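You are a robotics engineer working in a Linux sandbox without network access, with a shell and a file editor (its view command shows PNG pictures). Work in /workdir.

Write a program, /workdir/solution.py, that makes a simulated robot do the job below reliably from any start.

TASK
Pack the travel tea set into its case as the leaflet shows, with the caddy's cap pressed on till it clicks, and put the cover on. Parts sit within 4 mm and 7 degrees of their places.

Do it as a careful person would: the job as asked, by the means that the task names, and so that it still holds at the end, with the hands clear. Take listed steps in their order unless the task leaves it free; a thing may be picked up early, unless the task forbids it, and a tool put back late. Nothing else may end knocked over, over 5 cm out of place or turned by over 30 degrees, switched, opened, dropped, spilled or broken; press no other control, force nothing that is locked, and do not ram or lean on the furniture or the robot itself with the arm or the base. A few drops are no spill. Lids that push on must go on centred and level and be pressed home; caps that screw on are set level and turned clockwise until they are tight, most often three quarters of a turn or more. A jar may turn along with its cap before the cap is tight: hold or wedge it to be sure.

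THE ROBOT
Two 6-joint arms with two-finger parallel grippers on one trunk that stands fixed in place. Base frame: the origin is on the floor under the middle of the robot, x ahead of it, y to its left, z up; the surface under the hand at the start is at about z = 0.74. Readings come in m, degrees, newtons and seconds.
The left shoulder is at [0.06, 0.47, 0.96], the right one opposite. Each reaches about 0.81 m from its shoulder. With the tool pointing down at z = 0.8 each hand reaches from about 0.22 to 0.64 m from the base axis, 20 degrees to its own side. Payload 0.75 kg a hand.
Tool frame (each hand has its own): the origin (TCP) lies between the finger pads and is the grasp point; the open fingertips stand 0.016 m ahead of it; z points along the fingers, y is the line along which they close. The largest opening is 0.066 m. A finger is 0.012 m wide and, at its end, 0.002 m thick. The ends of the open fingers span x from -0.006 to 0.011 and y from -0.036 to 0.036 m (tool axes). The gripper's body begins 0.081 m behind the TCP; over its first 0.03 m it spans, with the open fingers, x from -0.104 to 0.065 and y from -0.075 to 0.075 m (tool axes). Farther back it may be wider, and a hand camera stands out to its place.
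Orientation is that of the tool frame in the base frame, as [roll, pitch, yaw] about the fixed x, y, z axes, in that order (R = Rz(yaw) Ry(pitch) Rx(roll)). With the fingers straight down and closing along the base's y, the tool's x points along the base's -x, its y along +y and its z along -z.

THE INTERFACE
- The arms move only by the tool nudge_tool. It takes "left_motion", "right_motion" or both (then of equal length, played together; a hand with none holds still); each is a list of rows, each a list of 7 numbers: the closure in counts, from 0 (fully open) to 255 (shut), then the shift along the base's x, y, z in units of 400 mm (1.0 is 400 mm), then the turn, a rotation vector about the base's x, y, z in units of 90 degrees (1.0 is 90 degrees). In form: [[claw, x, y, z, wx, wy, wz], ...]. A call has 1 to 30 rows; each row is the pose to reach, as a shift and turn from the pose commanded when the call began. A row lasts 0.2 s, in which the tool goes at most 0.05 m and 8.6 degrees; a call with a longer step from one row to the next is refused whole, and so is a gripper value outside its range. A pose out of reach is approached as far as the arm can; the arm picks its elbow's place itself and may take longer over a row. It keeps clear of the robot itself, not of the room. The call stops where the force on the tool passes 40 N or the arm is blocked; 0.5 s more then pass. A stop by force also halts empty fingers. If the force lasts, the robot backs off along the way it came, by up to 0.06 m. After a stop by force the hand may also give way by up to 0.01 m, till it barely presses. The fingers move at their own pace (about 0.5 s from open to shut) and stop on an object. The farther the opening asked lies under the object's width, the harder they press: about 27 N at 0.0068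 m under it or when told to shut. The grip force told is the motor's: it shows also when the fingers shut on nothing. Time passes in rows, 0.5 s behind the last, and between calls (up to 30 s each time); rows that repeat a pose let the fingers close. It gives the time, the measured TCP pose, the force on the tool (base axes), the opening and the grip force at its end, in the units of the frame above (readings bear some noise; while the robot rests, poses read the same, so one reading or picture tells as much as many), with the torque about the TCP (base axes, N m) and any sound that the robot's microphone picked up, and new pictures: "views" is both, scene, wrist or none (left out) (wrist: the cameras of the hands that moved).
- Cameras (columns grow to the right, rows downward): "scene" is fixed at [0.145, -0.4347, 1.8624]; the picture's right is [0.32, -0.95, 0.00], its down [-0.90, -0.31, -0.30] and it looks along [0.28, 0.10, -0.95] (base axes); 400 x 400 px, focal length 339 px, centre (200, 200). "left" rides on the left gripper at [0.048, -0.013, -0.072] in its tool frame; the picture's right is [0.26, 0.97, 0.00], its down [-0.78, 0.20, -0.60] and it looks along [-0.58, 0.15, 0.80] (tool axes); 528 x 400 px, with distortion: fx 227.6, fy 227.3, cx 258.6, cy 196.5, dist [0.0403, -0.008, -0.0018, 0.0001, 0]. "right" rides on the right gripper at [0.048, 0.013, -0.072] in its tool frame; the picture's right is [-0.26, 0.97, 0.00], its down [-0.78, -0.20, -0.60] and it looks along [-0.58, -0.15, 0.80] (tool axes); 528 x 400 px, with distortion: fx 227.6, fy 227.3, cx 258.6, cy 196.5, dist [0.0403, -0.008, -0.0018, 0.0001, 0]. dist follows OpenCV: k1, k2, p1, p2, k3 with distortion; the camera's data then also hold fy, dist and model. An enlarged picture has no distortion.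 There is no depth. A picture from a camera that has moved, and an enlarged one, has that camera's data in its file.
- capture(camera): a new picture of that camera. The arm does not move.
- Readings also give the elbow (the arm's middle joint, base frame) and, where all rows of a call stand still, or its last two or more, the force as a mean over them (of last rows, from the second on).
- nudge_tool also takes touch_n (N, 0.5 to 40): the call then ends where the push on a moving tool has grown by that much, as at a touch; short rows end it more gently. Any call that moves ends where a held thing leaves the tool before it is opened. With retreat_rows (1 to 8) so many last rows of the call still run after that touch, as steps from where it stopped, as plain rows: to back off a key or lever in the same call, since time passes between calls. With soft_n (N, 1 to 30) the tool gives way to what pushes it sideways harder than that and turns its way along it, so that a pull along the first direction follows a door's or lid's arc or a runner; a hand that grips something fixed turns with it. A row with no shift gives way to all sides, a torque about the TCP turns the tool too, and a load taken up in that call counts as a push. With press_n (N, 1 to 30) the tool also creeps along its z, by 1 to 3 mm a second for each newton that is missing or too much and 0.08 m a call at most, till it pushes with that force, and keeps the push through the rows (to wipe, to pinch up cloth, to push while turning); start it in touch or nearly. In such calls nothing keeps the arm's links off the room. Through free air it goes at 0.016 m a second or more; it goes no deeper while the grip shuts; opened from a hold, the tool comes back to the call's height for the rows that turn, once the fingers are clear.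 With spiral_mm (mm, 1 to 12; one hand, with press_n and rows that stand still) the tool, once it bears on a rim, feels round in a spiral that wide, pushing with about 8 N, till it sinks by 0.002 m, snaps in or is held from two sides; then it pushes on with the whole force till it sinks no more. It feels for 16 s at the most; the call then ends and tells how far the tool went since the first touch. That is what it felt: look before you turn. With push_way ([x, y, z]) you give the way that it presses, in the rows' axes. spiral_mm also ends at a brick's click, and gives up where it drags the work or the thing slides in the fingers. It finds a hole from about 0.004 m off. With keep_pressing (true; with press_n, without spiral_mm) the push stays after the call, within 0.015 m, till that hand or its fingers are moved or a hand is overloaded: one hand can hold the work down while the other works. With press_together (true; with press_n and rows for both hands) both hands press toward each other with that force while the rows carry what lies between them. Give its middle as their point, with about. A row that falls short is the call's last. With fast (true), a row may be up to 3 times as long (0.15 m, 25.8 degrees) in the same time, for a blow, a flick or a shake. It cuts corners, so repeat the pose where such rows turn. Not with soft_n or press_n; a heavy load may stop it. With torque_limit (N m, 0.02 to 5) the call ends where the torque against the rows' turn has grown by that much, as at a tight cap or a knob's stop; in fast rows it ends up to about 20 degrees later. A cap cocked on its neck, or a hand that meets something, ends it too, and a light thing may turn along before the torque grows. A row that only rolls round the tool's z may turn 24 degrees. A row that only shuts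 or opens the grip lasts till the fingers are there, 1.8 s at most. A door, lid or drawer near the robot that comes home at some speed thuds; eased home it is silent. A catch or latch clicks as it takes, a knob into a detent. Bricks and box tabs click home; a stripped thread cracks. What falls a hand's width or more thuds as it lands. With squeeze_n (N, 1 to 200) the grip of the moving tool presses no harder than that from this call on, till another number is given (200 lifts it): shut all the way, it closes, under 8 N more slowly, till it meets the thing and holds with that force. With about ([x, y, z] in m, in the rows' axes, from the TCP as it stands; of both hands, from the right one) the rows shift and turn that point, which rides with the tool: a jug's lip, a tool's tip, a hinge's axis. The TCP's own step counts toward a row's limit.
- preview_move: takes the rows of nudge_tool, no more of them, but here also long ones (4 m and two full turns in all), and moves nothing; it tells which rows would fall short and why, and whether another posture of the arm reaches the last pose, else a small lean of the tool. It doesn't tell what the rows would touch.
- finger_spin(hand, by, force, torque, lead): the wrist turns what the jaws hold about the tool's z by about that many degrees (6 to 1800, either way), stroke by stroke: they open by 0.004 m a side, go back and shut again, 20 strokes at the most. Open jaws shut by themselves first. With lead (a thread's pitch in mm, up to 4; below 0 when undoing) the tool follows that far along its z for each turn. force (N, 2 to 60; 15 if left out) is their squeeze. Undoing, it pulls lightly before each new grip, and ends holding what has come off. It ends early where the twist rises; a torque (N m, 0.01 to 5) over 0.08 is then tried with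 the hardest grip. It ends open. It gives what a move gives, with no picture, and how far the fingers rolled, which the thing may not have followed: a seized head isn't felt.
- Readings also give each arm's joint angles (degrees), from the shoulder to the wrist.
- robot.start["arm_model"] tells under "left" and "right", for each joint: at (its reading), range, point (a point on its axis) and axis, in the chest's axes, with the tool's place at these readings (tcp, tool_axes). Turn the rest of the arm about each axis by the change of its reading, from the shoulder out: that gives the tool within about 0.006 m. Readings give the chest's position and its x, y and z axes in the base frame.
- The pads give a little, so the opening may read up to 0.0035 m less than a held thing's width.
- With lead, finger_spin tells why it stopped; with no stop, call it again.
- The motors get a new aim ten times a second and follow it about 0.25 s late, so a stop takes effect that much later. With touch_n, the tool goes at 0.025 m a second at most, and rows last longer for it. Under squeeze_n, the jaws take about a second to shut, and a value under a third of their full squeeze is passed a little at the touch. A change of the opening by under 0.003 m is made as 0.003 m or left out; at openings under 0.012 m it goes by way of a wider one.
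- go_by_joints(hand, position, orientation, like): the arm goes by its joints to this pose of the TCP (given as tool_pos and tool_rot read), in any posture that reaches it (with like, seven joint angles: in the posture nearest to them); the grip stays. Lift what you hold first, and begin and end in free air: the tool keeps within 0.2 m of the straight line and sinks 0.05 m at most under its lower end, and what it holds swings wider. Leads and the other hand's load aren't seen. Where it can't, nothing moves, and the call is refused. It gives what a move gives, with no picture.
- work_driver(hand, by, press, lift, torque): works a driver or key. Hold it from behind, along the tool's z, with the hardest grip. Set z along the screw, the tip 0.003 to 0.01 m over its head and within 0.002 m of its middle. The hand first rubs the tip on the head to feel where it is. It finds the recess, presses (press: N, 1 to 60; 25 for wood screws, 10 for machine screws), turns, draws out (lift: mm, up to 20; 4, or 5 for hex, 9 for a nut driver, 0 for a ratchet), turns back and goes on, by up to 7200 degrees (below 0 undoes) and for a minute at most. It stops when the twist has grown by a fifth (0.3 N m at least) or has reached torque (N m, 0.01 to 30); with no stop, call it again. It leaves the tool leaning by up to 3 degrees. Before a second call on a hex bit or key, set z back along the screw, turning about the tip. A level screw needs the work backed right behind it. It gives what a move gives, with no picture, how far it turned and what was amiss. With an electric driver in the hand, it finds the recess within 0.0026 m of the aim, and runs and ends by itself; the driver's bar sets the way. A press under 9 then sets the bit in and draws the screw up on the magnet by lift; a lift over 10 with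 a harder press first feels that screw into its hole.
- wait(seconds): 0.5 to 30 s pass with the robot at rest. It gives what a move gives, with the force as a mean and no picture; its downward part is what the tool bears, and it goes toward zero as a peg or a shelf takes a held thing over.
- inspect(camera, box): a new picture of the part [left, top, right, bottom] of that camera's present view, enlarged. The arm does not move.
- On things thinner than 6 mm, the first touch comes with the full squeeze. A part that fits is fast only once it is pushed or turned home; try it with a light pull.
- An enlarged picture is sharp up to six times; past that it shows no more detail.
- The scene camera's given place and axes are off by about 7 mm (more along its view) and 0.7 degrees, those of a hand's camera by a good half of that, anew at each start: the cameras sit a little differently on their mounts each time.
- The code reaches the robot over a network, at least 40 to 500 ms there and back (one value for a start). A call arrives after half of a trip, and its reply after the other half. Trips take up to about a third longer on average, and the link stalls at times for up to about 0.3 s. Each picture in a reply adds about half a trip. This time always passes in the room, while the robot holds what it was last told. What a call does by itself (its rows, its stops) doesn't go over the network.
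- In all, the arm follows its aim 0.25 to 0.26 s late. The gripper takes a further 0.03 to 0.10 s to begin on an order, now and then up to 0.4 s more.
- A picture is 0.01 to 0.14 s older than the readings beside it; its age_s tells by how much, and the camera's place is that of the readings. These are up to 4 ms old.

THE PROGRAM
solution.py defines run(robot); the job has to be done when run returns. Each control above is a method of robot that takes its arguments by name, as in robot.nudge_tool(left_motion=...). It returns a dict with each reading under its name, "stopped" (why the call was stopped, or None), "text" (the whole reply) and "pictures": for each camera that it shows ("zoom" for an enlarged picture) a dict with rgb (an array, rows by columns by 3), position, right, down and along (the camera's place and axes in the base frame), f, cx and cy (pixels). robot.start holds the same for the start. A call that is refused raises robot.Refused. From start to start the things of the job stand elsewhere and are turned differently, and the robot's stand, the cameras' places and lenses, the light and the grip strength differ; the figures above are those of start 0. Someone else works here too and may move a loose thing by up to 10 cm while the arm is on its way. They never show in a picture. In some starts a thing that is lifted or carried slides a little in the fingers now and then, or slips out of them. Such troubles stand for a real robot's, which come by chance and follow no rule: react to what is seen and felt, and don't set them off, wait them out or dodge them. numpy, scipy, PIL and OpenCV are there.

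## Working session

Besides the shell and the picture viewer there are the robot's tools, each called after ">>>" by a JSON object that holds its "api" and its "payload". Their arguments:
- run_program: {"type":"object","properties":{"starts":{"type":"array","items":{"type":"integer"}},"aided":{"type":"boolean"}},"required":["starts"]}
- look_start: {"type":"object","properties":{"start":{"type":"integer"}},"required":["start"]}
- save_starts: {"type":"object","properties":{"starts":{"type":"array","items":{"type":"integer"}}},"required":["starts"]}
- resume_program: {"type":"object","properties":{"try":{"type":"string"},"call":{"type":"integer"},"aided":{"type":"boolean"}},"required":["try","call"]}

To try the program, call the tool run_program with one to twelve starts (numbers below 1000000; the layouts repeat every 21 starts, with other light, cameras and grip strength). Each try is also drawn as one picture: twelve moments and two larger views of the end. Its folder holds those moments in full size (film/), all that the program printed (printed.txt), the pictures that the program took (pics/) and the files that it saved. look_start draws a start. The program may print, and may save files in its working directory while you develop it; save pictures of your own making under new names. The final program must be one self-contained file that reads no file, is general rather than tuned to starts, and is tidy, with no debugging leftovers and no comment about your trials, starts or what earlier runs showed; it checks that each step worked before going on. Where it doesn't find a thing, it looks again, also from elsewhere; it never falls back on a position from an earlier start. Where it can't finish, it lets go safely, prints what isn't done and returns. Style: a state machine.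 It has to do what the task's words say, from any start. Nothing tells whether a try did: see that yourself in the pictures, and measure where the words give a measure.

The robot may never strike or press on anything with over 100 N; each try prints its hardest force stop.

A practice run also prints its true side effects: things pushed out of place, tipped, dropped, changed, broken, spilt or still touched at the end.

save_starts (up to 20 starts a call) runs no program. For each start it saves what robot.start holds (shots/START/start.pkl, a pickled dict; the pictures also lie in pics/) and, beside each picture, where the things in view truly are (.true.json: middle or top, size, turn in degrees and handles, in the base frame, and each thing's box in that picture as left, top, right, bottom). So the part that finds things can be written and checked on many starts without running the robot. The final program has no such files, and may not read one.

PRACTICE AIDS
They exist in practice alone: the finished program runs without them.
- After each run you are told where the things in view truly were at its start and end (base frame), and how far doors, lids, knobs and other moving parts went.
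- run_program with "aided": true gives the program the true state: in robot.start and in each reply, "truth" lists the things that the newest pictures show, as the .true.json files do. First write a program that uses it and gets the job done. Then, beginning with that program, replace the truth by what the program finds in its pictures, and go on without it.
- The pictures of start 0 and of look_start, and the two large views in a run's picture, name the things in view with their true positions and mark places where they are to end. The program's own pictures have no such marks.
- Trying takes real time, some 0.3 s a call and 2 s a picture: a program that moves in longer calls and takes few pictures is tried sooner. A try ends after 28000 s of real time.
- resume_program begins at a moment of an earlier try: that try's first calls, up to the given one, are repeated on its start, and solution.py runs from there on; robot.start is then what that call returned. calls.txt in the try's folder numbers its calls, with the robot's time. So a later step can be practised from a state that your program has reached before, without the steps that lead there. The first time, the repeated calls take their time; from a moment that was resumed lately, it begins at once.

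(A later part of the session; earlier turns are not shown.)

```bash
cd /workdir && cat src/c_view.py src/d_map.py
```

```text
# ---------------------------------------------------------------- pictures and edge fitting

GAMMA, CLOSE_BY = 2.2, 0.15
LIP_LIGHT = np.float32([0.3, 0.45, 0.75])  # how much red, green and blue tell a lip from what is beside it


def camera_pose(picture):
    u, _, v = np.linalg.svd(np.stack([picture["right"], picture["down"], picture["along"]], 1))
    return pose(u @ v, picture["position"])


def read(image, uv):
    """An image's values at pixel places."""
    if uv.ndim == 2:
        return read(image, uv[None])[0]
    uv = uv.astype(np.float32)
    return cv2.remap(image, uv[..., 0], uv[..., 1], cv2.INTER_LINEAR)


class Shot:
    """A hand camera's picture, with the joint readings and the opening that go with it.
    play is how far the joints were off their readings in this one shot."""

    def __init__(self, arm, picture):
        self.arm, self.fingers, self.play, self.cached = arm, fingers(arm.width), np.zeros(6), (None, None)
        self.q = joints(arm.given_base, camera_pose(picture) @ inv(arm.given_mount))
        self.focal = np.float32([picture["f"], picture["fy"]])
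        self.centre = np.float32([picture["cx"], picture["cy"]]) - 0.5
        self.distortion = np.float32(picture["dist"])
        self.light = cv2.GaussianBlur(picture["rgb"].astype(np.float32) ** GAMMA, (0, 0), 0.7)
        self.colour, self.paints = np.log(self.light ** (1 / GAMMA) + 12) @ TINTS, {}
        self.open = np.zeros(self.light.shape[:2], np.uint8)
        self.open[2:-2, 2:-2] = 255

    @property
    def tool(self):
        q = self.q + self.arm.offset + self.play
        key = q.tobytes() + self.arm.base.tobytes()
        if key != self.cached[0]:
            self.cached = key, chain(self.arm.base, q)[0]
        return self.cached[1]

    @property
    def camera(self):
        return self.tool @ self.arm.mount

    def mask(self, shape, T):
        """Leave out the pixels that a shape hides, and return them."""
        mask = np.zeros_like(self.open)
        for piece in shape.pieces:
            hull = cv2.convexHull(self.pixels(apply(inv(self.camera) @ T, piece.points)).astype(np.float32))
            cv2.fillConvexPoly(mask, np.round(hull).astype(np.int32), 255)
        self.open[cv2.dilate(mask, np.ones((7, 7))) > 0] = 0
        return mask

    def mask_fingers(self):
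        """Leave out the fingers, and take their grey as the colour reference."""
        inside = self.colour[cv2.erode(self.mask(self.fingers, self.tool), np.ones((9, 9))) > 0]
        self.colour -= np.median(inside[inside[:, 0] <= np.percentile(inside[:, 0], 75)], axis=0)

    def painted(self, paints):
        """A picture of how well each pixel fits any of some paints (0 to 255)."""
        for name in set(paints) - set(self.paints):
            off = np.square((self.colour - PAINTS[name][:3]) / PAINTS[name][3:]) @ np.float32([1, 1, 1]) / 7
            self.paints[name] = (255 / (1 + off * off * off)).astype(np.uint8)
        return functools.reduce(np.maximum, (self.paints[name] for name in paints))

    def pixels(self, P):
        """Pixel places of points given in the camera's frame."""
        depth = np.maximum(P[..., 2], MM)
        x, y = np.clip(P[..., 0] / depth, -9, 9), np.clip(P[..., 1] / depth, -9, 9)
        k1, k2, p1, p2, k3 = self.distortion
        r = np.minimum(x * x + y * y, 3.0)
        gain = 1 + r * (k1 + r * (k2 + r * k3)) + 2 * p1 * y + 2 * p2 * x
        return np.stack([x * gain + p2 * r, y * gain + p1 * r], -1) * self.focal + self.centre

    def shows(self, points):
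        """Which points of the room lie in the open part of the picture."""
        uv = self.pixels(apply(inv(self.camera), points)).round().astype(int)
        return self.open[np.clip(uv[..., 1], 0, len(self.open) - 1), np.clip(uv[..., 0], 0, len(self.open[0]) - 1)] > 0

    def samples(self, shape, T, others):
        """A shape's visible drawn edges, and its silhouettes where they keep clear of those."""
        camera, fallen = self.camera, lean(T) > 35 * DEG
        seen, eye = inv(camera) @ T, apply(inv(T), camera[:3, 3])
        parts = [lip(shape.fine, eye) if fallen or norm(eye - shape.middle) < CLOSE_BY else shape.edges]
        for piece, count, low, high in shape.outlines:
            P, tangents = piece.outline(eye, count)
            parts.append(np.c_[P, tangents, np.zeros(count)][fallen | (P[:, 2] > low * MM) & (P[:, 2] < high * MM)])
        rows = np.concatenate(parts)
        some = np.flatnonzero(self.shows(apply(T, rows[:, :3])))
        some = some[~hidden(camera[:3, 3], apply(T, rows[some, :3]), [Body("", shape.walls, T)], -0.6 * MM)]
        P, drawn = apply(seen, rows[some, :3]), some < len(parts[0])
        uv = self.pixels(P)
        apart = norm(uv[:, None] - uv[drawn], axis=2).min(1, initial=np.inf)
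        rows = rows[some[drawn | (apart > 3 + 0.4 / np.maximum(P[:, 2], 0.05))]]
        return rows[~hidden(camera[:3, 3], apply(T, rows[:, :3]), others, 1.5 * MM)]

    def edges(self, shape, T, others):
        """A shape's visible edge samples: pixel, normal, band half width, and slope by pose."""
        inside = [Body(body.name, body.shape, T @ body.T) for body in shape.contents]
        rows = self.samples(shape, T, [*others, *inside])
        for body, placed in zip(shape.contents, inside):
            own = self.samples(body.shape, placed.T, [*others, Body("", shape, T), *(set(inside) - {placed})])
            rows = np.r_[rows, np.c_[apply(body.T, own[:, :3]), own[:, 3:6] @ body.T[:3, :3].T, own[:, 6]]]
        T = inv(self.camera) @ T
        P = apply(T, rows[:, :3])
        uv = self.pixels(P)
        tangent = unit(self.pixels(P + 1e-4 * rows[:, 3:6] @ T[:3, :3].T) - uv)
        normal = np.stack([tangent[:, 1], -tangent[:, 0]], 1)
        slope = np.stack([((self.pixels(P + 1e-5 * T[:3, k]) - uv) * normal).sum(1) / 1e-5 for k in range(3)], 1)
        return uv, normal, rows[:, 6] * norm(slope, axis=1), np.c_[slope, np.cross(rows[:, :3], slope)]

    def response(self, uv, normal, band, offsets):
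        """How much like an edge, or like a bright band, the picture is along each normal."""
        tangent = normal[:, None, ::-1] * [-1, 1]
        at = uv[:, None] + offsets[:, None] * normal[:, None]

        def colours(by):
            there = at + by[:, None, None] * normal[:, None]
            return sum(read(self.light, there + k * tangent) for k in (-1, 0, 1)) / 3

        reach = np.where(band > 0, band * 1.3 + 1.2, 1.0)
        before, after = colours(-reach), colours(reach)
        level = GAMMA * ((before + after).mean(1, keepdims=True) / 2 + 16 ** GAMMA)
        strength = norm((after - before) / level, axis=2)
        strength[(band[:, None] < 0) & ((after - before).sum(2) > 0)] *= 0.2
        if (band > 0).any():
            middle = (colours(-0.4 * band) + colours(0.4 * band)) / 2
            rise, fall = (np.maximum((middle - side) / level @ LIP_LIGHT, 0) for side in (before, after))
            strength = np.where(band[:, None] > 0, np.minimum(rise, fall) + 0.3 * np.sqrt(rise * fall), strength)
        sides = reach[:, None, None] * normal[:, None]
        return strength * (read(self.open, at - sides) > 250) * (read(self.open, at + sides) > 250)


def hidden(eye, P, bodies, margin):
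    """Which points lie behind any of the bodies, grown by a margin, as seen from an eye."""
    result = np.zeros(len(P), bool)
    far = norm(P - eye, axis=1)
    rays = (P - eye) / far[:, None]
    for body in bodies:
        middle = body.middle - eye
        nearest = rays @ middle
        half = np.sqrt(np.maximum((body.shape.size + 3 * MM) ** 2 - (middle @ middle - nearest ** 2), 0))
        end = np.minimum(nearest + half, far - (MM if margin < 0 else 5 * MM))
        some = np.flatnonzero((half > 0) & (end > nearest - half) & ~result)
        if len(some):
            at = end[some, None] - np.linspace(0, 1, 16) ** 1.7 * (end - nearest + half)[some, None]
            result[some] = body.gap(eye + rays[some, None] * at[..., None]).min(1) < margin
    return result


class Fit:
    """A shape's pose from the edges in some shots, searched within sigma of a start pose.

    sigma is in the shape's own axes, or in those of a pivot. information is the weight of the
    result and support the share of edges that agree with it.
    """

    DRAWS = np.random.default_rng(0).normal(size=(600, 6)) * np.linspace(0, 1.3, 600)[:, None] ** 0.5

    def __init__(self, shots, shape, start, sigma, others=(), pivot=None):
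        self.T, self.information, self.support, self.count = start, np.zeros((6, 6)), 0.0, 0
        self.root = frame_twists(start if pivot is None else pivot, start) * sigma
        for search in (2.2, 0.7, 0.0, 0.0):
            seen = [(shot, shot.edges(shape, self.T, others)) for shot in shots]
            seen = [(shot, edges) for shot, edges in seen if len(edges[0]) > 7]
            self.count = sum(len(edges[0]) for _, edges in seen)
            if self.count < 12:
                self.support = 0.0
                return
            J = np.concatenate([edges[3] for _, edges in seen])
            width = np.clip(search * np.percentile(norm(J @ self.root, axis=1), 80), 3.0, 30.0)
            offsets = np.arange(-np.ceil(width) - 1, np.ceil(width) + 1.1, 0.5)
            strength = np.concatenate([shot.response(*edges[:3], offsets) for shot, edges in seen]).astype(np.float32)
            starts = self._search(strength, offsets, J, self.root * search / 2.2) if width > 3.0 else []
            results = self._refine(strength, offsets, J, log6(inv(start) @ self.T), [np.zeros(6), *starts])
            _, x, self.information, self.support = max(results, key=lambda result: result[0])
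            self.T = self.T @ exp6(x)

    @property
    def merit(self):
        """The support, marked down where it rests on few samples."""
        return self.support * self.count / (self.count + 12)

    def _search(self, strength, offsets, J, root):
        """A few small pose changes that lay many samples on edges, by random search."""
        slopes, every, centres = 2 * (J @ root).T, np.arange(len(J)), np.zeros((1, 6))
        for scale in (1.0, 0.45, 0.2):
            merit = cv2.GaussianBlur(strength / (strength + 0.15), (0, 1), sigmaX=max(1.0, 0.33 * offsets[-1] * scale))
            trials = np.resize(centres, self.DRAWS.shape) + scale * self.DRAWS
            moves = trials @ slopes
            index = np.clip(np.round(moves - 2 * offsets[0]).astype(int), 0, len(offsets) - 1)
            score, chosen = merit[every, index].mean(1) - 0.001 * (trials ** 2).sum(1), []
            for _ in range(5):
                chosen.append(score.argmax())
                score[np.abs(moves - moves[chosen[-1]]).mean(1) < 0.3 * offsets[-1] * scale ** 0.5] = -np.inf
            centres = trials[chosen]
        return centres @ root.T

    def _refine(self, strength, offsets, J, strayed, starts):
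        """Robust least squares on the nearest strong edge of each sample. For each start it gives
        the result's merit, the pose change, its information and its support."""
        a, b, c = strength[:, :-2], strength[:, 1:-1], strength[:, 2:]
        peak = np.where((b >= a) & (b > c) & (b > 0.04) & (a > 0) & (c > 0), b / (b + 0.15), 0.0)
        place = offsets[1:-1] + 0.25 * np.clip((a - c) / np.minimum(a - 2 * b + c, -1e-6), -1, 1)
        stiffness, every = inv(self.root @ self.root.T), np.arange(len(J))
        blur = np.hypot(0.9, 0.3 * MM * norm(J[:, :3], axis=1))[:, None]
        place, J = place / blur, J / blur
        for x in starts:
            for tolerance in np.geomspace(max(1.5, offsets[-1] / 8), 1.2, 5):
                miss = place - (J @ x)[:, None]
                best = (peak ** 2 * np.exp(-0.5 * (miss / (1.5 * tolerance)) ** 2)).argmax(1)
                miss, found = miss[every, best], peak[every, best]
                weight = min(1.0, 60 / len(J)) / 0.5 ** 2 * found / (1 + (miss / tolerance) ** 2) ** 2
                information = J.T @ (J * weight[:, None])
                x = x + np.linalg.solve(information + stiffness, J.T @ (weight * miss) - stiffness @ (strayed + x))
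            support = float(np.mean(np.minimum(found / 0.4, 1) * np.exp(-0.5 * miss ** 2)))
            yield support - 0.002 * (strayed + x) @ stiffness @ (strayed + x), x, information, support


def agreement(shots, patch, poses, others, unseen):
    """For each pose, the share of a patch's visible points that show its paint, or unseen if none shows."""
    points, normals, paints, poses = np.float32(patch[0]), np.float32(patch[1]), patch[2], np.float32(poses)
    P, N = apply(poses, points), normals @ np.swapaxes(poses[:, :3, :3], 1, 2)
    middles, size = P.mean(1), norm(points - points.mean(0), axis=1).max()
    agreed, seen = np.zeros((2, len(poses)))
    for shot in shots:
        camera = shot.camera.astype(np.float32)
        C = (middles - camera[:3, 3]) @ camera[:3, :3]
        some = np.flatnonzero((np.abs(C[:, :2]) < C[:, 2:] * [1.2, 0.9] + 1.5 * size).all(1))
        if len(some):
            rays = P[some] - camera[:3, 3]
            far = np.einsum("ijk,ijk->ij", rays, rays)
            facing = -np.einsum("ijk,ijk->ij", rays, N[some]) / np.sqrt(far)
            uv = shot.pixels((rays.reshape(-1, 3) @ camera[:3, :3]).reshape(rays.shape))
            weight = (read(shot.open, uv) > 250) * np.clip(3 * facing - 0.3, 0, 1) / (0.3 + far / 0.09)
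            if others and weight.any():
                weight[weight > 0] *= ~hidden(camera[:3, 3], P[some][weight > 0], others, 1.5 * MM)
            agreed[some] += (weight * read(shot.painted(paints), uv)).mean(1) / 255
            seen[some] += weight.mean(1)
    return (agreed + 0.08 * unseen) / (seen + 0.08)


def likeness(shots, patches, poses, others=()):
    """For each pose, how well the colours in the shots agree with some patches (0 to 1).
    Of many poses, only the better ones are tried on the later patches."""
    score, left = np.ones(len(poses)), np.arange(len(poses))
    for later, patch in enumerate(patches):
        left = left[np.argsort(-score[left])[:max(300, len(left) // 5)]] if later else left
        for chunk in np.array_split(left, len(left) // 8000 + 1):
            score[chunk] *= agreement(shots, patch, poses[chunk], others, 0.45 if later else 0.25) + 0.05
    result = np.zeros(len(poses))
    result[left] = score[left] ** (1 / len(patches)) - 0.05
    return result


# ---------------------------------------------------------------- the map and the arms' calibration

JOINT_DOUBT = np.array([1.5, 0.7, 0.7, 3.5, 2.0, 2.0]) * DEG
MOUNT_DOUBT = spread(3.5, 0.45, rise=6.0)
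BASE_DOUBT = np.array([5 * MM, 3 * MM, 2.5 * MM, 0.25 * DEG, 0.25 * DEG, 0.25 * DEG])
PLAY_DOUBT = np.array([0.05, 0.07, 0.08, 0.15, 0.15, 0.15]) * DEG
MODEL_DOUBT = spread(0.25, 0.15)


def sighting(shot, body, fit):
    """What a fit tells: a body's pose (or, for None, the hand's own) in the camera's frame, and its weight."""
    information = inv(inv(fit.information + 1e-3 * np.eye(6)) + np.diag(MODEL_DOUBT ** 2))
    return shot, body, inv(shot.camera) @ fit.T, information


class Map:
    """A filter over the arms' joint offsets, camera mounts and bases, and the bodies' poses.
    Each of these is a key (owner, attribute) with six numbers of doubt."""

    def __init__(self, arms):
        self.mean, self.doubt = {}, np.zeros((0, 0))
        for arm in arms:
            for part, sigma in (("offset", JOINT_DOUBT), ("mount", MOUNT_DOUBT), ("base", BASE_DOUBT)):
                self.assume(arm, sigma, part)

    def assume(self, owner, sigma, part="T"):
        """Forget what was known of a key, and take its present value to be right within sigma."""
        self.mean[owner, part] = getattr(owner, part)
        self.doubt = np.pad(self.doubt, (0, 6 * len(self.mean) - len(self.doubt)))
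        slot = 6 * list(self.mean).index((owner, part)) + np.arange(6)
        self.doubt[slot], self.doubt[:, slot] = 0.0, 0.0
        self.doubt[slot, slot] = sigma ** 2

    def loosen(self, body, sigma):
        """Allow for a body having moved by about sigma."""
        slot = 6 * list(self.mean).index((body, "T")) + np.arange(6)
        self.doubt[slot, slot] += sigma ** 2

    def solve(self, sightings, keep=False):
        """Robust least squares over some sightings. Only with keep do they count from now on."""
        shots = list(dict.fromkeys(entry[0] for entry in sightings))
        mean = {**self.mean, **{(shot, "play"): np.zeros(6) for shot in shots}}
        slot = {key: 6 * i + np.arange(6) for i, key in enumerate(mean)}
        prior = block_diag(inv(self.doubt), *[np.diag(PLAY_DOUBT ** -2.0)] * len(shots))
        for _ in range(3):
            strayed = [log6(inv(value) @ getattr(*key)) if value.ndim == 2 else getattr(*key) - value
                       for key, value in mean.items()]
            H, g = prior.copy(), prior @ np.concatenate(strayed)
            chains = {shot: chain(shot.arm.base, shot.q + shot.arm.offset + shot.play) for shot in shots}
            for shot, body, seen, information in sightings:
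                arm, (tool, axes, points) = shot.arm, chains[shot]
                camera, T = tool @ arm.mount, tool if body is None else body.T
                J = {(arm, "mount"): -frame_twists(camera, T)}
                if body is not None:
                    J[arm, "offset"] = J[shot, "play"] = -twists(axes, points, T)
                    J[arm, "base"], J[body, "T"] = -frame_twists(arm.base, T), np.eye(6)
                index, J = np.concatenate([slot[key] for key in J]), np.hstack(list(J.values()))
                error = log6(inv(camera @ seen) @ T)
                weight = information / np.sqrt(1 + error @ information @ error / 12)
                H[np.ix_(index, index)] += J.T @ weight @ J
                g[index] += J.T @ weight @ error
            for key, step in zip(mean, -np.linalg.solve(H, g).reshape(-1, 6)):
                value = getattr(*key)
                setattr(*key, value @ exp6(step) if value.ndim == 2 else value + step)
        if keep:
            self.mean = {key: getattr(*key) for key in self.mean}
            self.doubt = inv(H)[:len(self.doubt), :len(self.doubt)]
```

```bash
cd /workdir && cat src/f_find.py
```

```text
# ---------------------------------------------------------------- finding and tracking things

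TABLE = 0.74
# Ranges of x and y in which things are looked for first.
WORKTOP = ((0.24, 0.76), (-0.45, 0.46))
AREAS = {"case": ((0.3, 0.7), (-0.5, 0.2)), "board": ((0.35, 0.65), (-0.15, 0.42)),
         "cover": ((0.3, 0.7), (-0.85, -0.25)), "basket": ((0.46, 0.66), (0.15, 0.75)),
         "leaflet": ((0.68, 0.9), (-0.5, 0.1))}
SHAPES = {"case": CASE, "board": BOARD, "cover": COVER, "basket": BASKET, "leaflet": LEAFLET, **PARTS}
ROLLS = (0, -20, 20, -42, 42)  # how the scoop may lie
STANDING, ASKEW = spread(15, 0.15, 15, rise=0.3), spread(15, 15)


def yaws(step, span=(0, 360)):
    """Rotations about the vertical, every so many degrees."""
    return turn(2, np.arange(*span, step) * DEG)


def lattice(area, step, z, rotations=np.eye(3)[None]):
    """Poses on a grid over ranges of x and y, with each of some rotations."""
    places = np.stack(np.meshgrid(*(np.arange(*span, step) for span in area), [z]), -1).reshape(-1, 1, 3)
    return pose(rotations, places).reshape(-1, 4, 4)


def around(point, reach):
    """Ranges of x and y round a point."""
    return [(point[k] - reach, point[k] + reach) for k in (0, 1)]


def search_area(name, misses):
    """Where to look for a thing: farther to the sides each time that it has been missed."""
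    x, (right, left) = AREAS.get(name, WORKTOP)
    return x, (right - 0.2 * misses, left + 0.2 * misses)


def peaks(shots, patches, poses, count, apart, others=()):
    """The poses that agree best with the shots' colours and lie well apart, each nudged to its best."""
    score, result = likeness(shots, patches, poses), []
    step = spread(0.12 * apart / MM, 0.0, 4.0, 0.0)
    while len(result) < count and score.max(initial=0) > 0.1:
        T = poses[score.argmax()]
        score[norm(poses[:, :2, 3] - T[:2, 3], axis=1) < apart] = 0
        trials = pose(None, T[:3, 3]) @ exp6(Fit.DRAWS[::8] * step) @ pose(T[:3, :3])
        fine = likeness(shots, patches, trials, others)
        result.append((fine.max(), trials[fine.argmax()]))
    return sorted(result, key=lambda entry: -entry[0])


def viewers(shots, shape, T, count):
    """Up to so many of the shots that show a shape best."""
    points = apply(T, shape.points[::max(1, len(shape.points) // 40)])
    merit = [shot.shows(points).mean() / norm(shot.camera[:3, 3] - points.mean(0)) for shot in shots]
    return [shots[i] for i in np.argsort(merit)[::-1][:count] if merit[i] > 0.3]


def toppled(shape, R):
    """How a part rests when tipped over by a rotation: its pose over the origin, and its patches."""
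    rest = pose(R, np.r_[-(R @ shape.middle)[:2], -(shape.points @ R[2]).min()])
    ring = circle(1.0, 0.0, 20)[:, :3] / MM
    reach = (apply(rest, shape.points) @ ring.T).max(0)[:, None] + 8 * MM
    if shape.round:
        patches = [(points, normals, (paints[0] + " lit",)) for points, normals, paints in shape.patches[-2::-1]]
    else:
        patches = [(points, normals @ R, paints) for points, normals, paints in shape.patches[:-1]]
    return rest, patches + shape.sole + [(apply(inv(rest), reach * ring), unit(ring + 0.3 * UP) @ R, GROUND)]


def overturned(shape, T, by=0.0):
    """The pose in which a thing is in the same place, or a little along its axis, but the other way up."""
    return T @ pose(turn(0, np.pi), (shape.height + by) * UP)


def end_for_end(shape, T):
    """Where a round thing lies on its side, the poses in which it lies there the other way round."""
    lying = shape.round and abs(lean(T) - 90 * DEG) < 22 * DEG
    return [overturned(shape, T, by * MM) for by in (0, -10, 10) if lying]


def other_way_up(shot, T):
    """Whether a shot shows the cap to be the other way up than at a pose. Its outline does not tell,
    but in its mouth the far wall is much darker than the rim and the floor."""
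    from_below = apply(inv(T), shot.camera[:3, 3])[2] < 0
    T = T if from_below else overturned(SHAPES["cap"], T)
    eye = unit(apply(inv(T), shot.camera[:3, 3]))
    arc = turn(2, np.arctan2(-eye[1], -eye[0]) + np.linspace(-50, 50, 15) * DEG)
    points = apply(T, np.stack([arc @ [r, 0, z] for r, z in ((20.4, 7), (21.4, 0), (3, 0))]) * MM)
    wall, rim, floor = read(shot.colour, shot.pixels(apply(inv(shot.camera), points)))[..., 0]
    plain = eye[2] < -0.45 and shot.shows(points).mean() > 0.85
    return plain and from_below != (np.median((rim + floor) / 2 - wall) > 0.33)


def lowest(shape, T):
    """The height of a shape's lowest point."""
    return apply(T, shape.points)[:, 2].min()


def foot(shape, T):
    """The height of the highest point of a shape's foot."""
    return T[2, 3] + norm(T[2, :2] * shape.corners[-1, :2])


def pinched(name, grip):
    """A grip (the tool's pose in a thing's frame) once the fingers have centred and squared the thing."""
    T = inv(grip)
    if not SHAPES[name].round:
        T = pose(turn(2, np.arctan(T[0, 1] / T[1, 1]))) @ T
    return inv(shifted(T, [0.0, -apply(T, apply(grip, TIP * MM * UP) * [1, 0, 1])[1], 0.0]))


def in_hand(shot, name, grip, others, floor):
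    """A fit of a held thing, and whether it has slid from a grip: it can only do so between the pads,
    and no lower than a floor."""
    shape, start = SHAPES[name], shot.tool @ inv(grip)
    pads = shot.tool @ pose(None, (PAD_X * MM, 0.0, 0.012))
    firm = Fit([shot], shape, start, np.r_[1.2 * MM, 0.4 * MM, 1.2 * MM, 1.2 * DEG, 1.5 * DEG, 0.5 * DEG], others, pads)
    best, loose = firm, np.r_[3 * MM, 0.5 * MM, 3 * MM, 3 * DEG, 5 * DEG, 0.5 * DEG]
    for angle, slide in itertools.product((0, -10, 10, -22, 22), (0, 6, 12, 19, 26)):
        if best.support < 0.85 or not (slide or angle):
            slid = pads @ pose(turn(1, angle * DEG), -slide * MM * pads[2, :3] * [1, 0, 1]) @ inv(pads) @ start
            fit = Fit([shot], shape, slid, loose, others, pads)
            held = shape.gap(apply(inv(fit.T) @ pads, 5 * MM * UP)) < 2 * MM
            if fit.merit > best.merit and held and lowest(shape, fit.T) > floor - 6 * MM:
                best = fit
    return (best, True) if best.merit > firm.merit + 0.06 and best.support > 0.7 else (firm, False)


class Scene:
    """The bodies in the room, kept up to date from every picture. packed holds the places of the things
    in the case, lost names what has to be looked for, and strays what did not fit in the last shot."""

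    def __init__(self, arms):
        self.map, self.shapes, self.bodies, self.packed = Map(arms), dict(SHAPES), {}, {}
        self.lost, self.strays = set(), set()

    def others(self, *names):
        """The bodies whose places are known, but for those named. With the case goes what is in it."""
        gone = self.lost.union(names)
        gone.update(self.packed if "case" in gone else ())
        return [body for name, body in self.bodies.items() if name not in gone]

    def seat(self, name):
        """The pose in which a thing belongs. What nests in the pot has play, and uses it to keep over the pocket."""
        parent, place, _ = SEATS[name]
        T = levelled(self.bodies[parent].T) @ pose(None, np.array(place) * MM)
        return shifted(T, capped((self.seat("pot") - T)[:3, 3] * [1, 1, 0], 1.3 * MM)) if name in NESTED else T

    def awaited(self, name):
        """Whether a thing has a seat that is ready for it."""
        return name in SEATS and SEATS[name][0] in ("case", *self.packed) and "case" in self.bodies

    def seated(self, name, tries):
        """Whether a thing is down in its seat. It cannot sit too deep, however it may look.
        What has play has to sit near the middle, above all in the first tries; the cover centres itself."""
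        body, off = self.bodies[name], inv(self.seat(name)) @ self.bodies[name].T
        miss = body.middle - self.seat("pot" if name in NESTED else name)[:3, 3]
        limit = min(2.4 + 0.2 * tries, 3.8) if name in NESTED else 3.8 if name in PARTS else 9
        return norm(miss[:2]) < limit * MM and foot(body.shape, off) < 3.8 * MM and lean(off) < 6 * DEG

    def pack(self, name):
        """From now on a thing rides with the case, upright and within the play of its seat."""
        body, seat = self.bodies[name], self.seat(name)
        miss = (apply(body.T, body.shape.height * UP) - seat[:3, 3]) * [1, 1, 0]
        T = pose(levelled(body.T)[:3, :3], seat[:3, 3] + capped(miss, (2.4 if name in NESTED else 1.4) * MM))
        self.packed[name] = inv(levelled(self.bodies["case"].T)) @ T
        self.shapes["case"] = self.bodies["case"].shape = filled(self.packed)
        self.carry_along()

    def level(self, points):
        """The height of the table, the board or the case at some places."""
        level = np.full(points.shape[:-1], TABLE)
        for body in self.others(*PARTS, "cover", "basket", "leaflet"):
            level[body.gap(points * [1, 1, 0] + (TABLE + 4 * MM) * UP) < 0] = TABLE + body.shape.height
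        return level

    def flat(self, name, T):
        """The pose in which a thing would stand upright at a pose's place."""
        place = apply(T, SHAPES[name].middle)
        place[2] = self.level(place) if name in PARTS else TABLE
        if self.awaited(name) and norm(place[:2] - self.seat(name)[:2, 3]) < 5 * MM:
            place[2] = self.seat(name)[2, 3]
        return pose(levelled(T)[:3, :3] if SHAPES[name].round else turn(2, heading(T)), place)

    def put(self, name, T, sigma=ASKEW):
        """Take a body to be at a pose, whatever was known of it."""
        body = self.bodies.setdefault(name, Body(name, self.shapes[name], T))
        body.T = T
        self.map.assume(body, sigma)
        self.lost.discard(name)

    def enter(self, name, T):
        """Put a body flat on the ground, either way up, if it nearly is so, and else as it is."""
        flat = self.flat(name, T)
        if name == "cap" and lean(T) > 90 * DEG:
            flat = overturned(SHAPES[name], self.flat(name, overturned(SHAPES[name], T)))
        if lean(inv(flat) @ T) < 6 * DEG and abs(flat[2, 3] - T[2, 3]) < 3.5 * MM:
            self.put(name, flat, STANDING)
        else:
            self.put(name, T)
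        self.carry_along()

    def carry_along(self):
        """Keep what is packed in its place in the case."""
        for name, place in self.packed.items():
            self.put(name, self.bodies["case"].T @ place, spread(1.0, 0.3, 5, rise=0.5))

    def sightings(self, shots, sigma, names):
        """Fit the named bodies in each shot, near where they are taken to be."""
        result = []
        for name in names:
            body = self.bodies[name]
            for shot in viewers(shots, body.shape, body.T, 6 if name in PARTS else len(shots)):
                fit = Fit([shot], body.shape, body.T, sigma, self.others(name))
                if fit.support > 0.55 and fit.count > 30:
                    result.append(sighting(shot, body, fit))
        return result

    def find_cameras(self, shots):
        """Find how each camera sits on its hand, from the fingers' edges."""
        found = []
        for shot in shots:
            fit = max((Fit([shot], shot.fingers, shot.camera @ inv(mount), spread(6, 0.45))
                       for mount in (shot.arm.mount, shot.arm.given_mount)), key=lambda fit: fit.support)
            if fit.support > 0.75:
                fit.information *= 0.2
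                found.append(sighting(shot, None, fit))
                self.map.solve(found)
        self.map.solve(found, keep=True)
        for shot in shots:
            shot.mask_fingers()

    def find_landmark(self, shots, name, area, twin):
        """Find the case or the board while the arms' readings are still some degrees off.
        Its twin is the turn after which it looks much the same."""
        shape, options = SHAPES[name], []
        for _, found in peaks(shots, shape.patches, lattice(area, 0.025, TABLE, yaws(12)), 1, 0.08):
            for T in (found, found @ pose(turn(2, twin))):
                fits = []
                near = lattice(around(T[:3, 3], 0.045), 0.013, TABLE, T[:3, :3] @ yaws(6, (-12, 13)))
                for shot in viewers(shots, shape, T, 8):
                    for _, start in peaks([shot], shape.patches, near, 1, 0.05):
                        rough = Fit([shot], shape, start, spread(8, 3.5, rise=15))
                        fit = Fit([shot], shape, rough.T, spread(4, 2, rise=8))
                        if fit.support > 0.6 and fit.count > 60:
                            fits.append((shot, fit))
                options.append((sum(fit.count * (fit.support - 0.5) for _, fit in fits), T, fits))
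        _, T, fits = max(options, key=lambda option: option[0], default=(0, None, []))
        if fits:
            self.enter(name, T)
        return [sighting(shot, self.bodies[name], fit) for shot, fit in fits]

    def judge(self, shots, name, T):
        """A thing's pose near a guess, with a score from its edges and colours.
        It is taken to stand flat unless a tilted pose fits clearly better."""
        shape, others = self.shapes[name], self.others(name)
        shots, tipped = viewers(shots, shape, T, 5), shape.round and lean(T) > 35 * DEG
        patches = toppled(shape, T[:3, :3])[1] if tipped else shape.patches

        def rated(start, sigma, trust, patches=patches):
            fit = Fit(shots, shape, start, sigma, others)
            sound = fit.support > 0.5 and lowest(shape, fit.T) > TABLE - 7 * MM
            merit = trust * fit.support * sound * likeness(shots, patches, fit.T[None], others)[0]
            return merit, fit.support, fit.T

        if not shape.outlines and not len(shape.edges):
            return likeness(shots, patches, T[None], others)[0], T
        flat, standing = self.flat(name, T), spread(15 if name == "basket" else 5, 0.3, 6, rise=0.7)
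        options = [rated(T, spread(6, 9), 0.87) if tipped else rated(flat, standing, 1.0)]
        if name == "scoop" and options[0][1] < 0.85:
            for roll in (*ROLLS, 180):
                rest, rolled = toppled(shape, turn(0, roll * DEG))
                options.append(rated(flat @ rest, spread(3, 3, 5, rise=2), 0.9 - abs(roll) / 1500, rolled))
        elif shape.round and (tipped or options[0][1] < 0.8):
            middle = pose(None, shape.middle)
            for draws in Fit.DRAWS.reshape(-1, 4, 6).swapaxes(0, 1):
                trials = T @ middle @ exp6(draws * spread(4, 12, 4)) @ inv(middle)
                options.append(rated(trials[likeness(shots, patches, trials).argmax()], spread(2.5, 6), 0.87))
            options.append(rated(max(options, key=lambda option: option[0])[2], spread(1.5, 4), 0.87))
        elif name == "cover" and options[0][1] < 0.75:
            for start in [T] + [flat @ toppled(shape, R @ turn(0, 12 * DEG) @ R.T)[0] for R in yaws(45)]:
                propped = rated(Fit(shots, shape, start, spread(15, 6), others).T, spread(5, 2), 0.87)
                options += [propped] * (propped[1] > 0.72)
        return max(options, key=lambda option: option[0])[::2]

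    def candidates(self, shots, name, area, tilt):
        """Likely poses of a thing within an area, standing or tipped over, each with its score."""
        shape, result = self.shapes[name], []
        rest, patches = toppled(shape, turn(0, tilt)) if tilt else (np.eye(4), shape.patches)
        if name in PARTS:
            rotations = yaws(360) if shape.round and tilt in (0, np.pi) else yaws(20 if shape.round else 12)
            poses, apart = lattice(area, 0.01 if tilt else 0.007, TABLE + 4 * MM, rotations), 0.03
            if name in self.bodies:
                poses[:, 2, 3] = np.maximum(self.level(poses[:, :3, 3]), poses[:, 2, 3])
            for body in self.others(name, "board"):
                poses = poses[body.gap(poses[:, :3, 3] + 10 * MM * UP) > (20 if body.name == "leaflet" else 6) * MM]
        else:
            poses, apart = lattice(area, 0.02, TABLE, yaws(10)), 0.06
        for score, T in peaks(shots, patches, poses @ rest, 8 if tilt else 4, apart, self.others(name)):
            if score > max([0.25] + [entry[0] for entry in result]):
                result += [(*self.judge(shots, name, guess), name) for guess in [T] + end_for_end(shape, T)[:1]]
        return result

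    def find(self, shots, names, area):
        """Look for things where they were or belong, and then all over an area, standing and lying."""
        names, found = list(names), []
        self.lost.update(names)
        for name in filter(self.bodies.get, names):
            last = self.bodies[name].T
            guesses = [last] + ([pose(levelled(last)[:3, :3], self.seat(name)[:3, 3])] if self.awaited(name) else [])
            found += [(*self.judge(shots, name, T), name) for T in guesses]
        for tilts, needed in (((), 0.6), ((0,), 0.42), ((55,), 0.42), ((90, 180), 0.3)):
            found += [entry for name in names for tilt in tilts if not tilt or SHAPES[name].round and len(shots) > 1
                      for entry in self.candidates(shots, name, area, tilt * DEG)]
            for score, T, name in sorted(found, key=lambda entry: -entry[0]):
                middle, rivals = apply(T, SHAPES[name].middle), self.others("board", "case", *self.packed)
                if name in names and score > needed and all(body.gap(middle) > 4 * MM for body in rivals):
                    self.enter(name, T)
                    names.remove(name)

    def survey(self, shots, misses):
        """Calibrate the arms on the case and the board, and find everything else."""
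        self.find_cameras(shots)
        self.map.solve([entry for name, twin in (("case", np.pi), ("board", np.pi / 2))
                        for entry in self.find_landmark(shots, name, search_area(name, misses), twin)])
        if "case" not in self.bodies:
            return
        for sigma in (spread(6, 1.5), spread(3, 1.0)):
            self.map.solve(self.sightings(shots, sigma, list(self.bodies)))
        for name in ("cover", "basket", "leaflet"):
            self.find(shots, [name], search_area(name, misses))
        self.find(shots, PARTS, WORKTOP)
        for sigma, keep in ((spread(2.5, 1.5), False), (spread(1.5, 1.0), True)):
            self.map.solve(self.sightings(shots, sigma, [body.name for body in self.others("basket", "leaflet")]), keep)

    def track(self, shot, body, loose):
        """A body's fit in a shot. A loose part may have been nudged or tilted, and the scoop may lie rolled."""
        shape, others, flat = body.shape, self.others(body.name), self.flat(body.name, body.T)
        firm = Fit([shot], shape, body.T, spread(2.0, 0.8), others, shot.tool)
        starts, standing = [], spread(2.5, 0.5, 2.5, rise=1.2)
        if loose:
            starts += [(flat, standing)] + [(T, spread(4, 4)) for T in [body.T] + end_for_end(shape, body.T)]
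        if loose and body.name == "scoop":
            starts += [(flat @ pose(None, (0, aside * MM, 0)), standing) for aside in (-3, 3)]
            starts += [(flat @ toppled(shape, turn(0, roll * DEG))[0], spread(4, 4)) for roll in ROLLS[1:]]
        if body.name == "cap":
            starts = [(T, sigma) for T, sigma in starts if lean(inv(body.T) @ T) < 130 * DEG]
        best = max([firm] + [Fit([shot], shape, T, sigma, others) for T, sigma in starts],
                   key=lambda fit: fit.merit - 0.03 * (lean(fit.T) > 6.5 * DEG) + 0.02 * (fit is firm))
        if best.support > 0.7 and norm(best.T[:3, 2] - body.T[:3, 2]) > 6.5 * DEG:
            self.enter(body.name, best.T)
        return best

    def shown(self, shot, name, T):
        """How well a thing's own colours show at a pose."""
        shape = self.shapes[name]
        patches = toppled(shape, T[:3, :3])[1] if shape.round and lean(T) > 35 * DEG else shape.patches
        return likeness([shot], patches[:-1], T[None], self.others(name))[0]

    def observe(self, shot, held, focus):
        """Bring the map and the arm's calibration up to date with a shot, and return the fits made.
        The body in focus may have been nudged; any other that plainly is not where it should be is lost."""
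        seen, fits, self.strays = [], {}, set()
        for body in self.others("basket", "leaflet", held, *(set(self.packed) - {focus})):
            if norm(body.middle - shot.camera[:3, 3]) < 0.3 + body.shape.size:
                fit = self.track(shot, body, body.name == focus and focus in PARTS and focus not in self.packed)
                if fit.count <= 30:
                    continue
                entry, error = sighting(shot, body, fit), log6(inv(fit.T) @ body.T)
                moved = error @ inv(inv(entry[3]) + np.diag(spread(1.5, 2.0) ** 2)) @ error > 9
                doubtful = fit.support < 0.8 and body.name in PARTS
                if fit.support < 0.5 or (doubtful and self.shown(shot, body.name, fit.T) < 0.17):
                    self.strays.add(body.name)
                elif fit.support > 0.58 + 3 / fit.count and (body.name == focus or not moved or fit.merit > 0.72):
                    seen.append(entry)
                    fits[body.name] = fit
                    if moved or body.name == focus:
                        self.map.loosen(body, spread(5, 0.0, 3, rise=0.0) if moved else spread(1.0, 0.0, 0.4, rise=0.0))
        self.map.solve(seen, keep=True)
        shot.arm.play = shot.play
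        if focus in self.packed and focus in fits:
            self.pack(focus)
        elif focus == "cap" and focus in fits and other_way_up(shot, fits[focus].T):
            self.enter(focus, overturned(SHAPES[focus], self.bodies[focus].T))
        self.carry_along()
        for name in self.strays.difference(("case", "board"), self.packed):
            if self.shown(shot, name, self.bodies[name].T) < 0.2:
                self.lost.add(name)
        return fits
```

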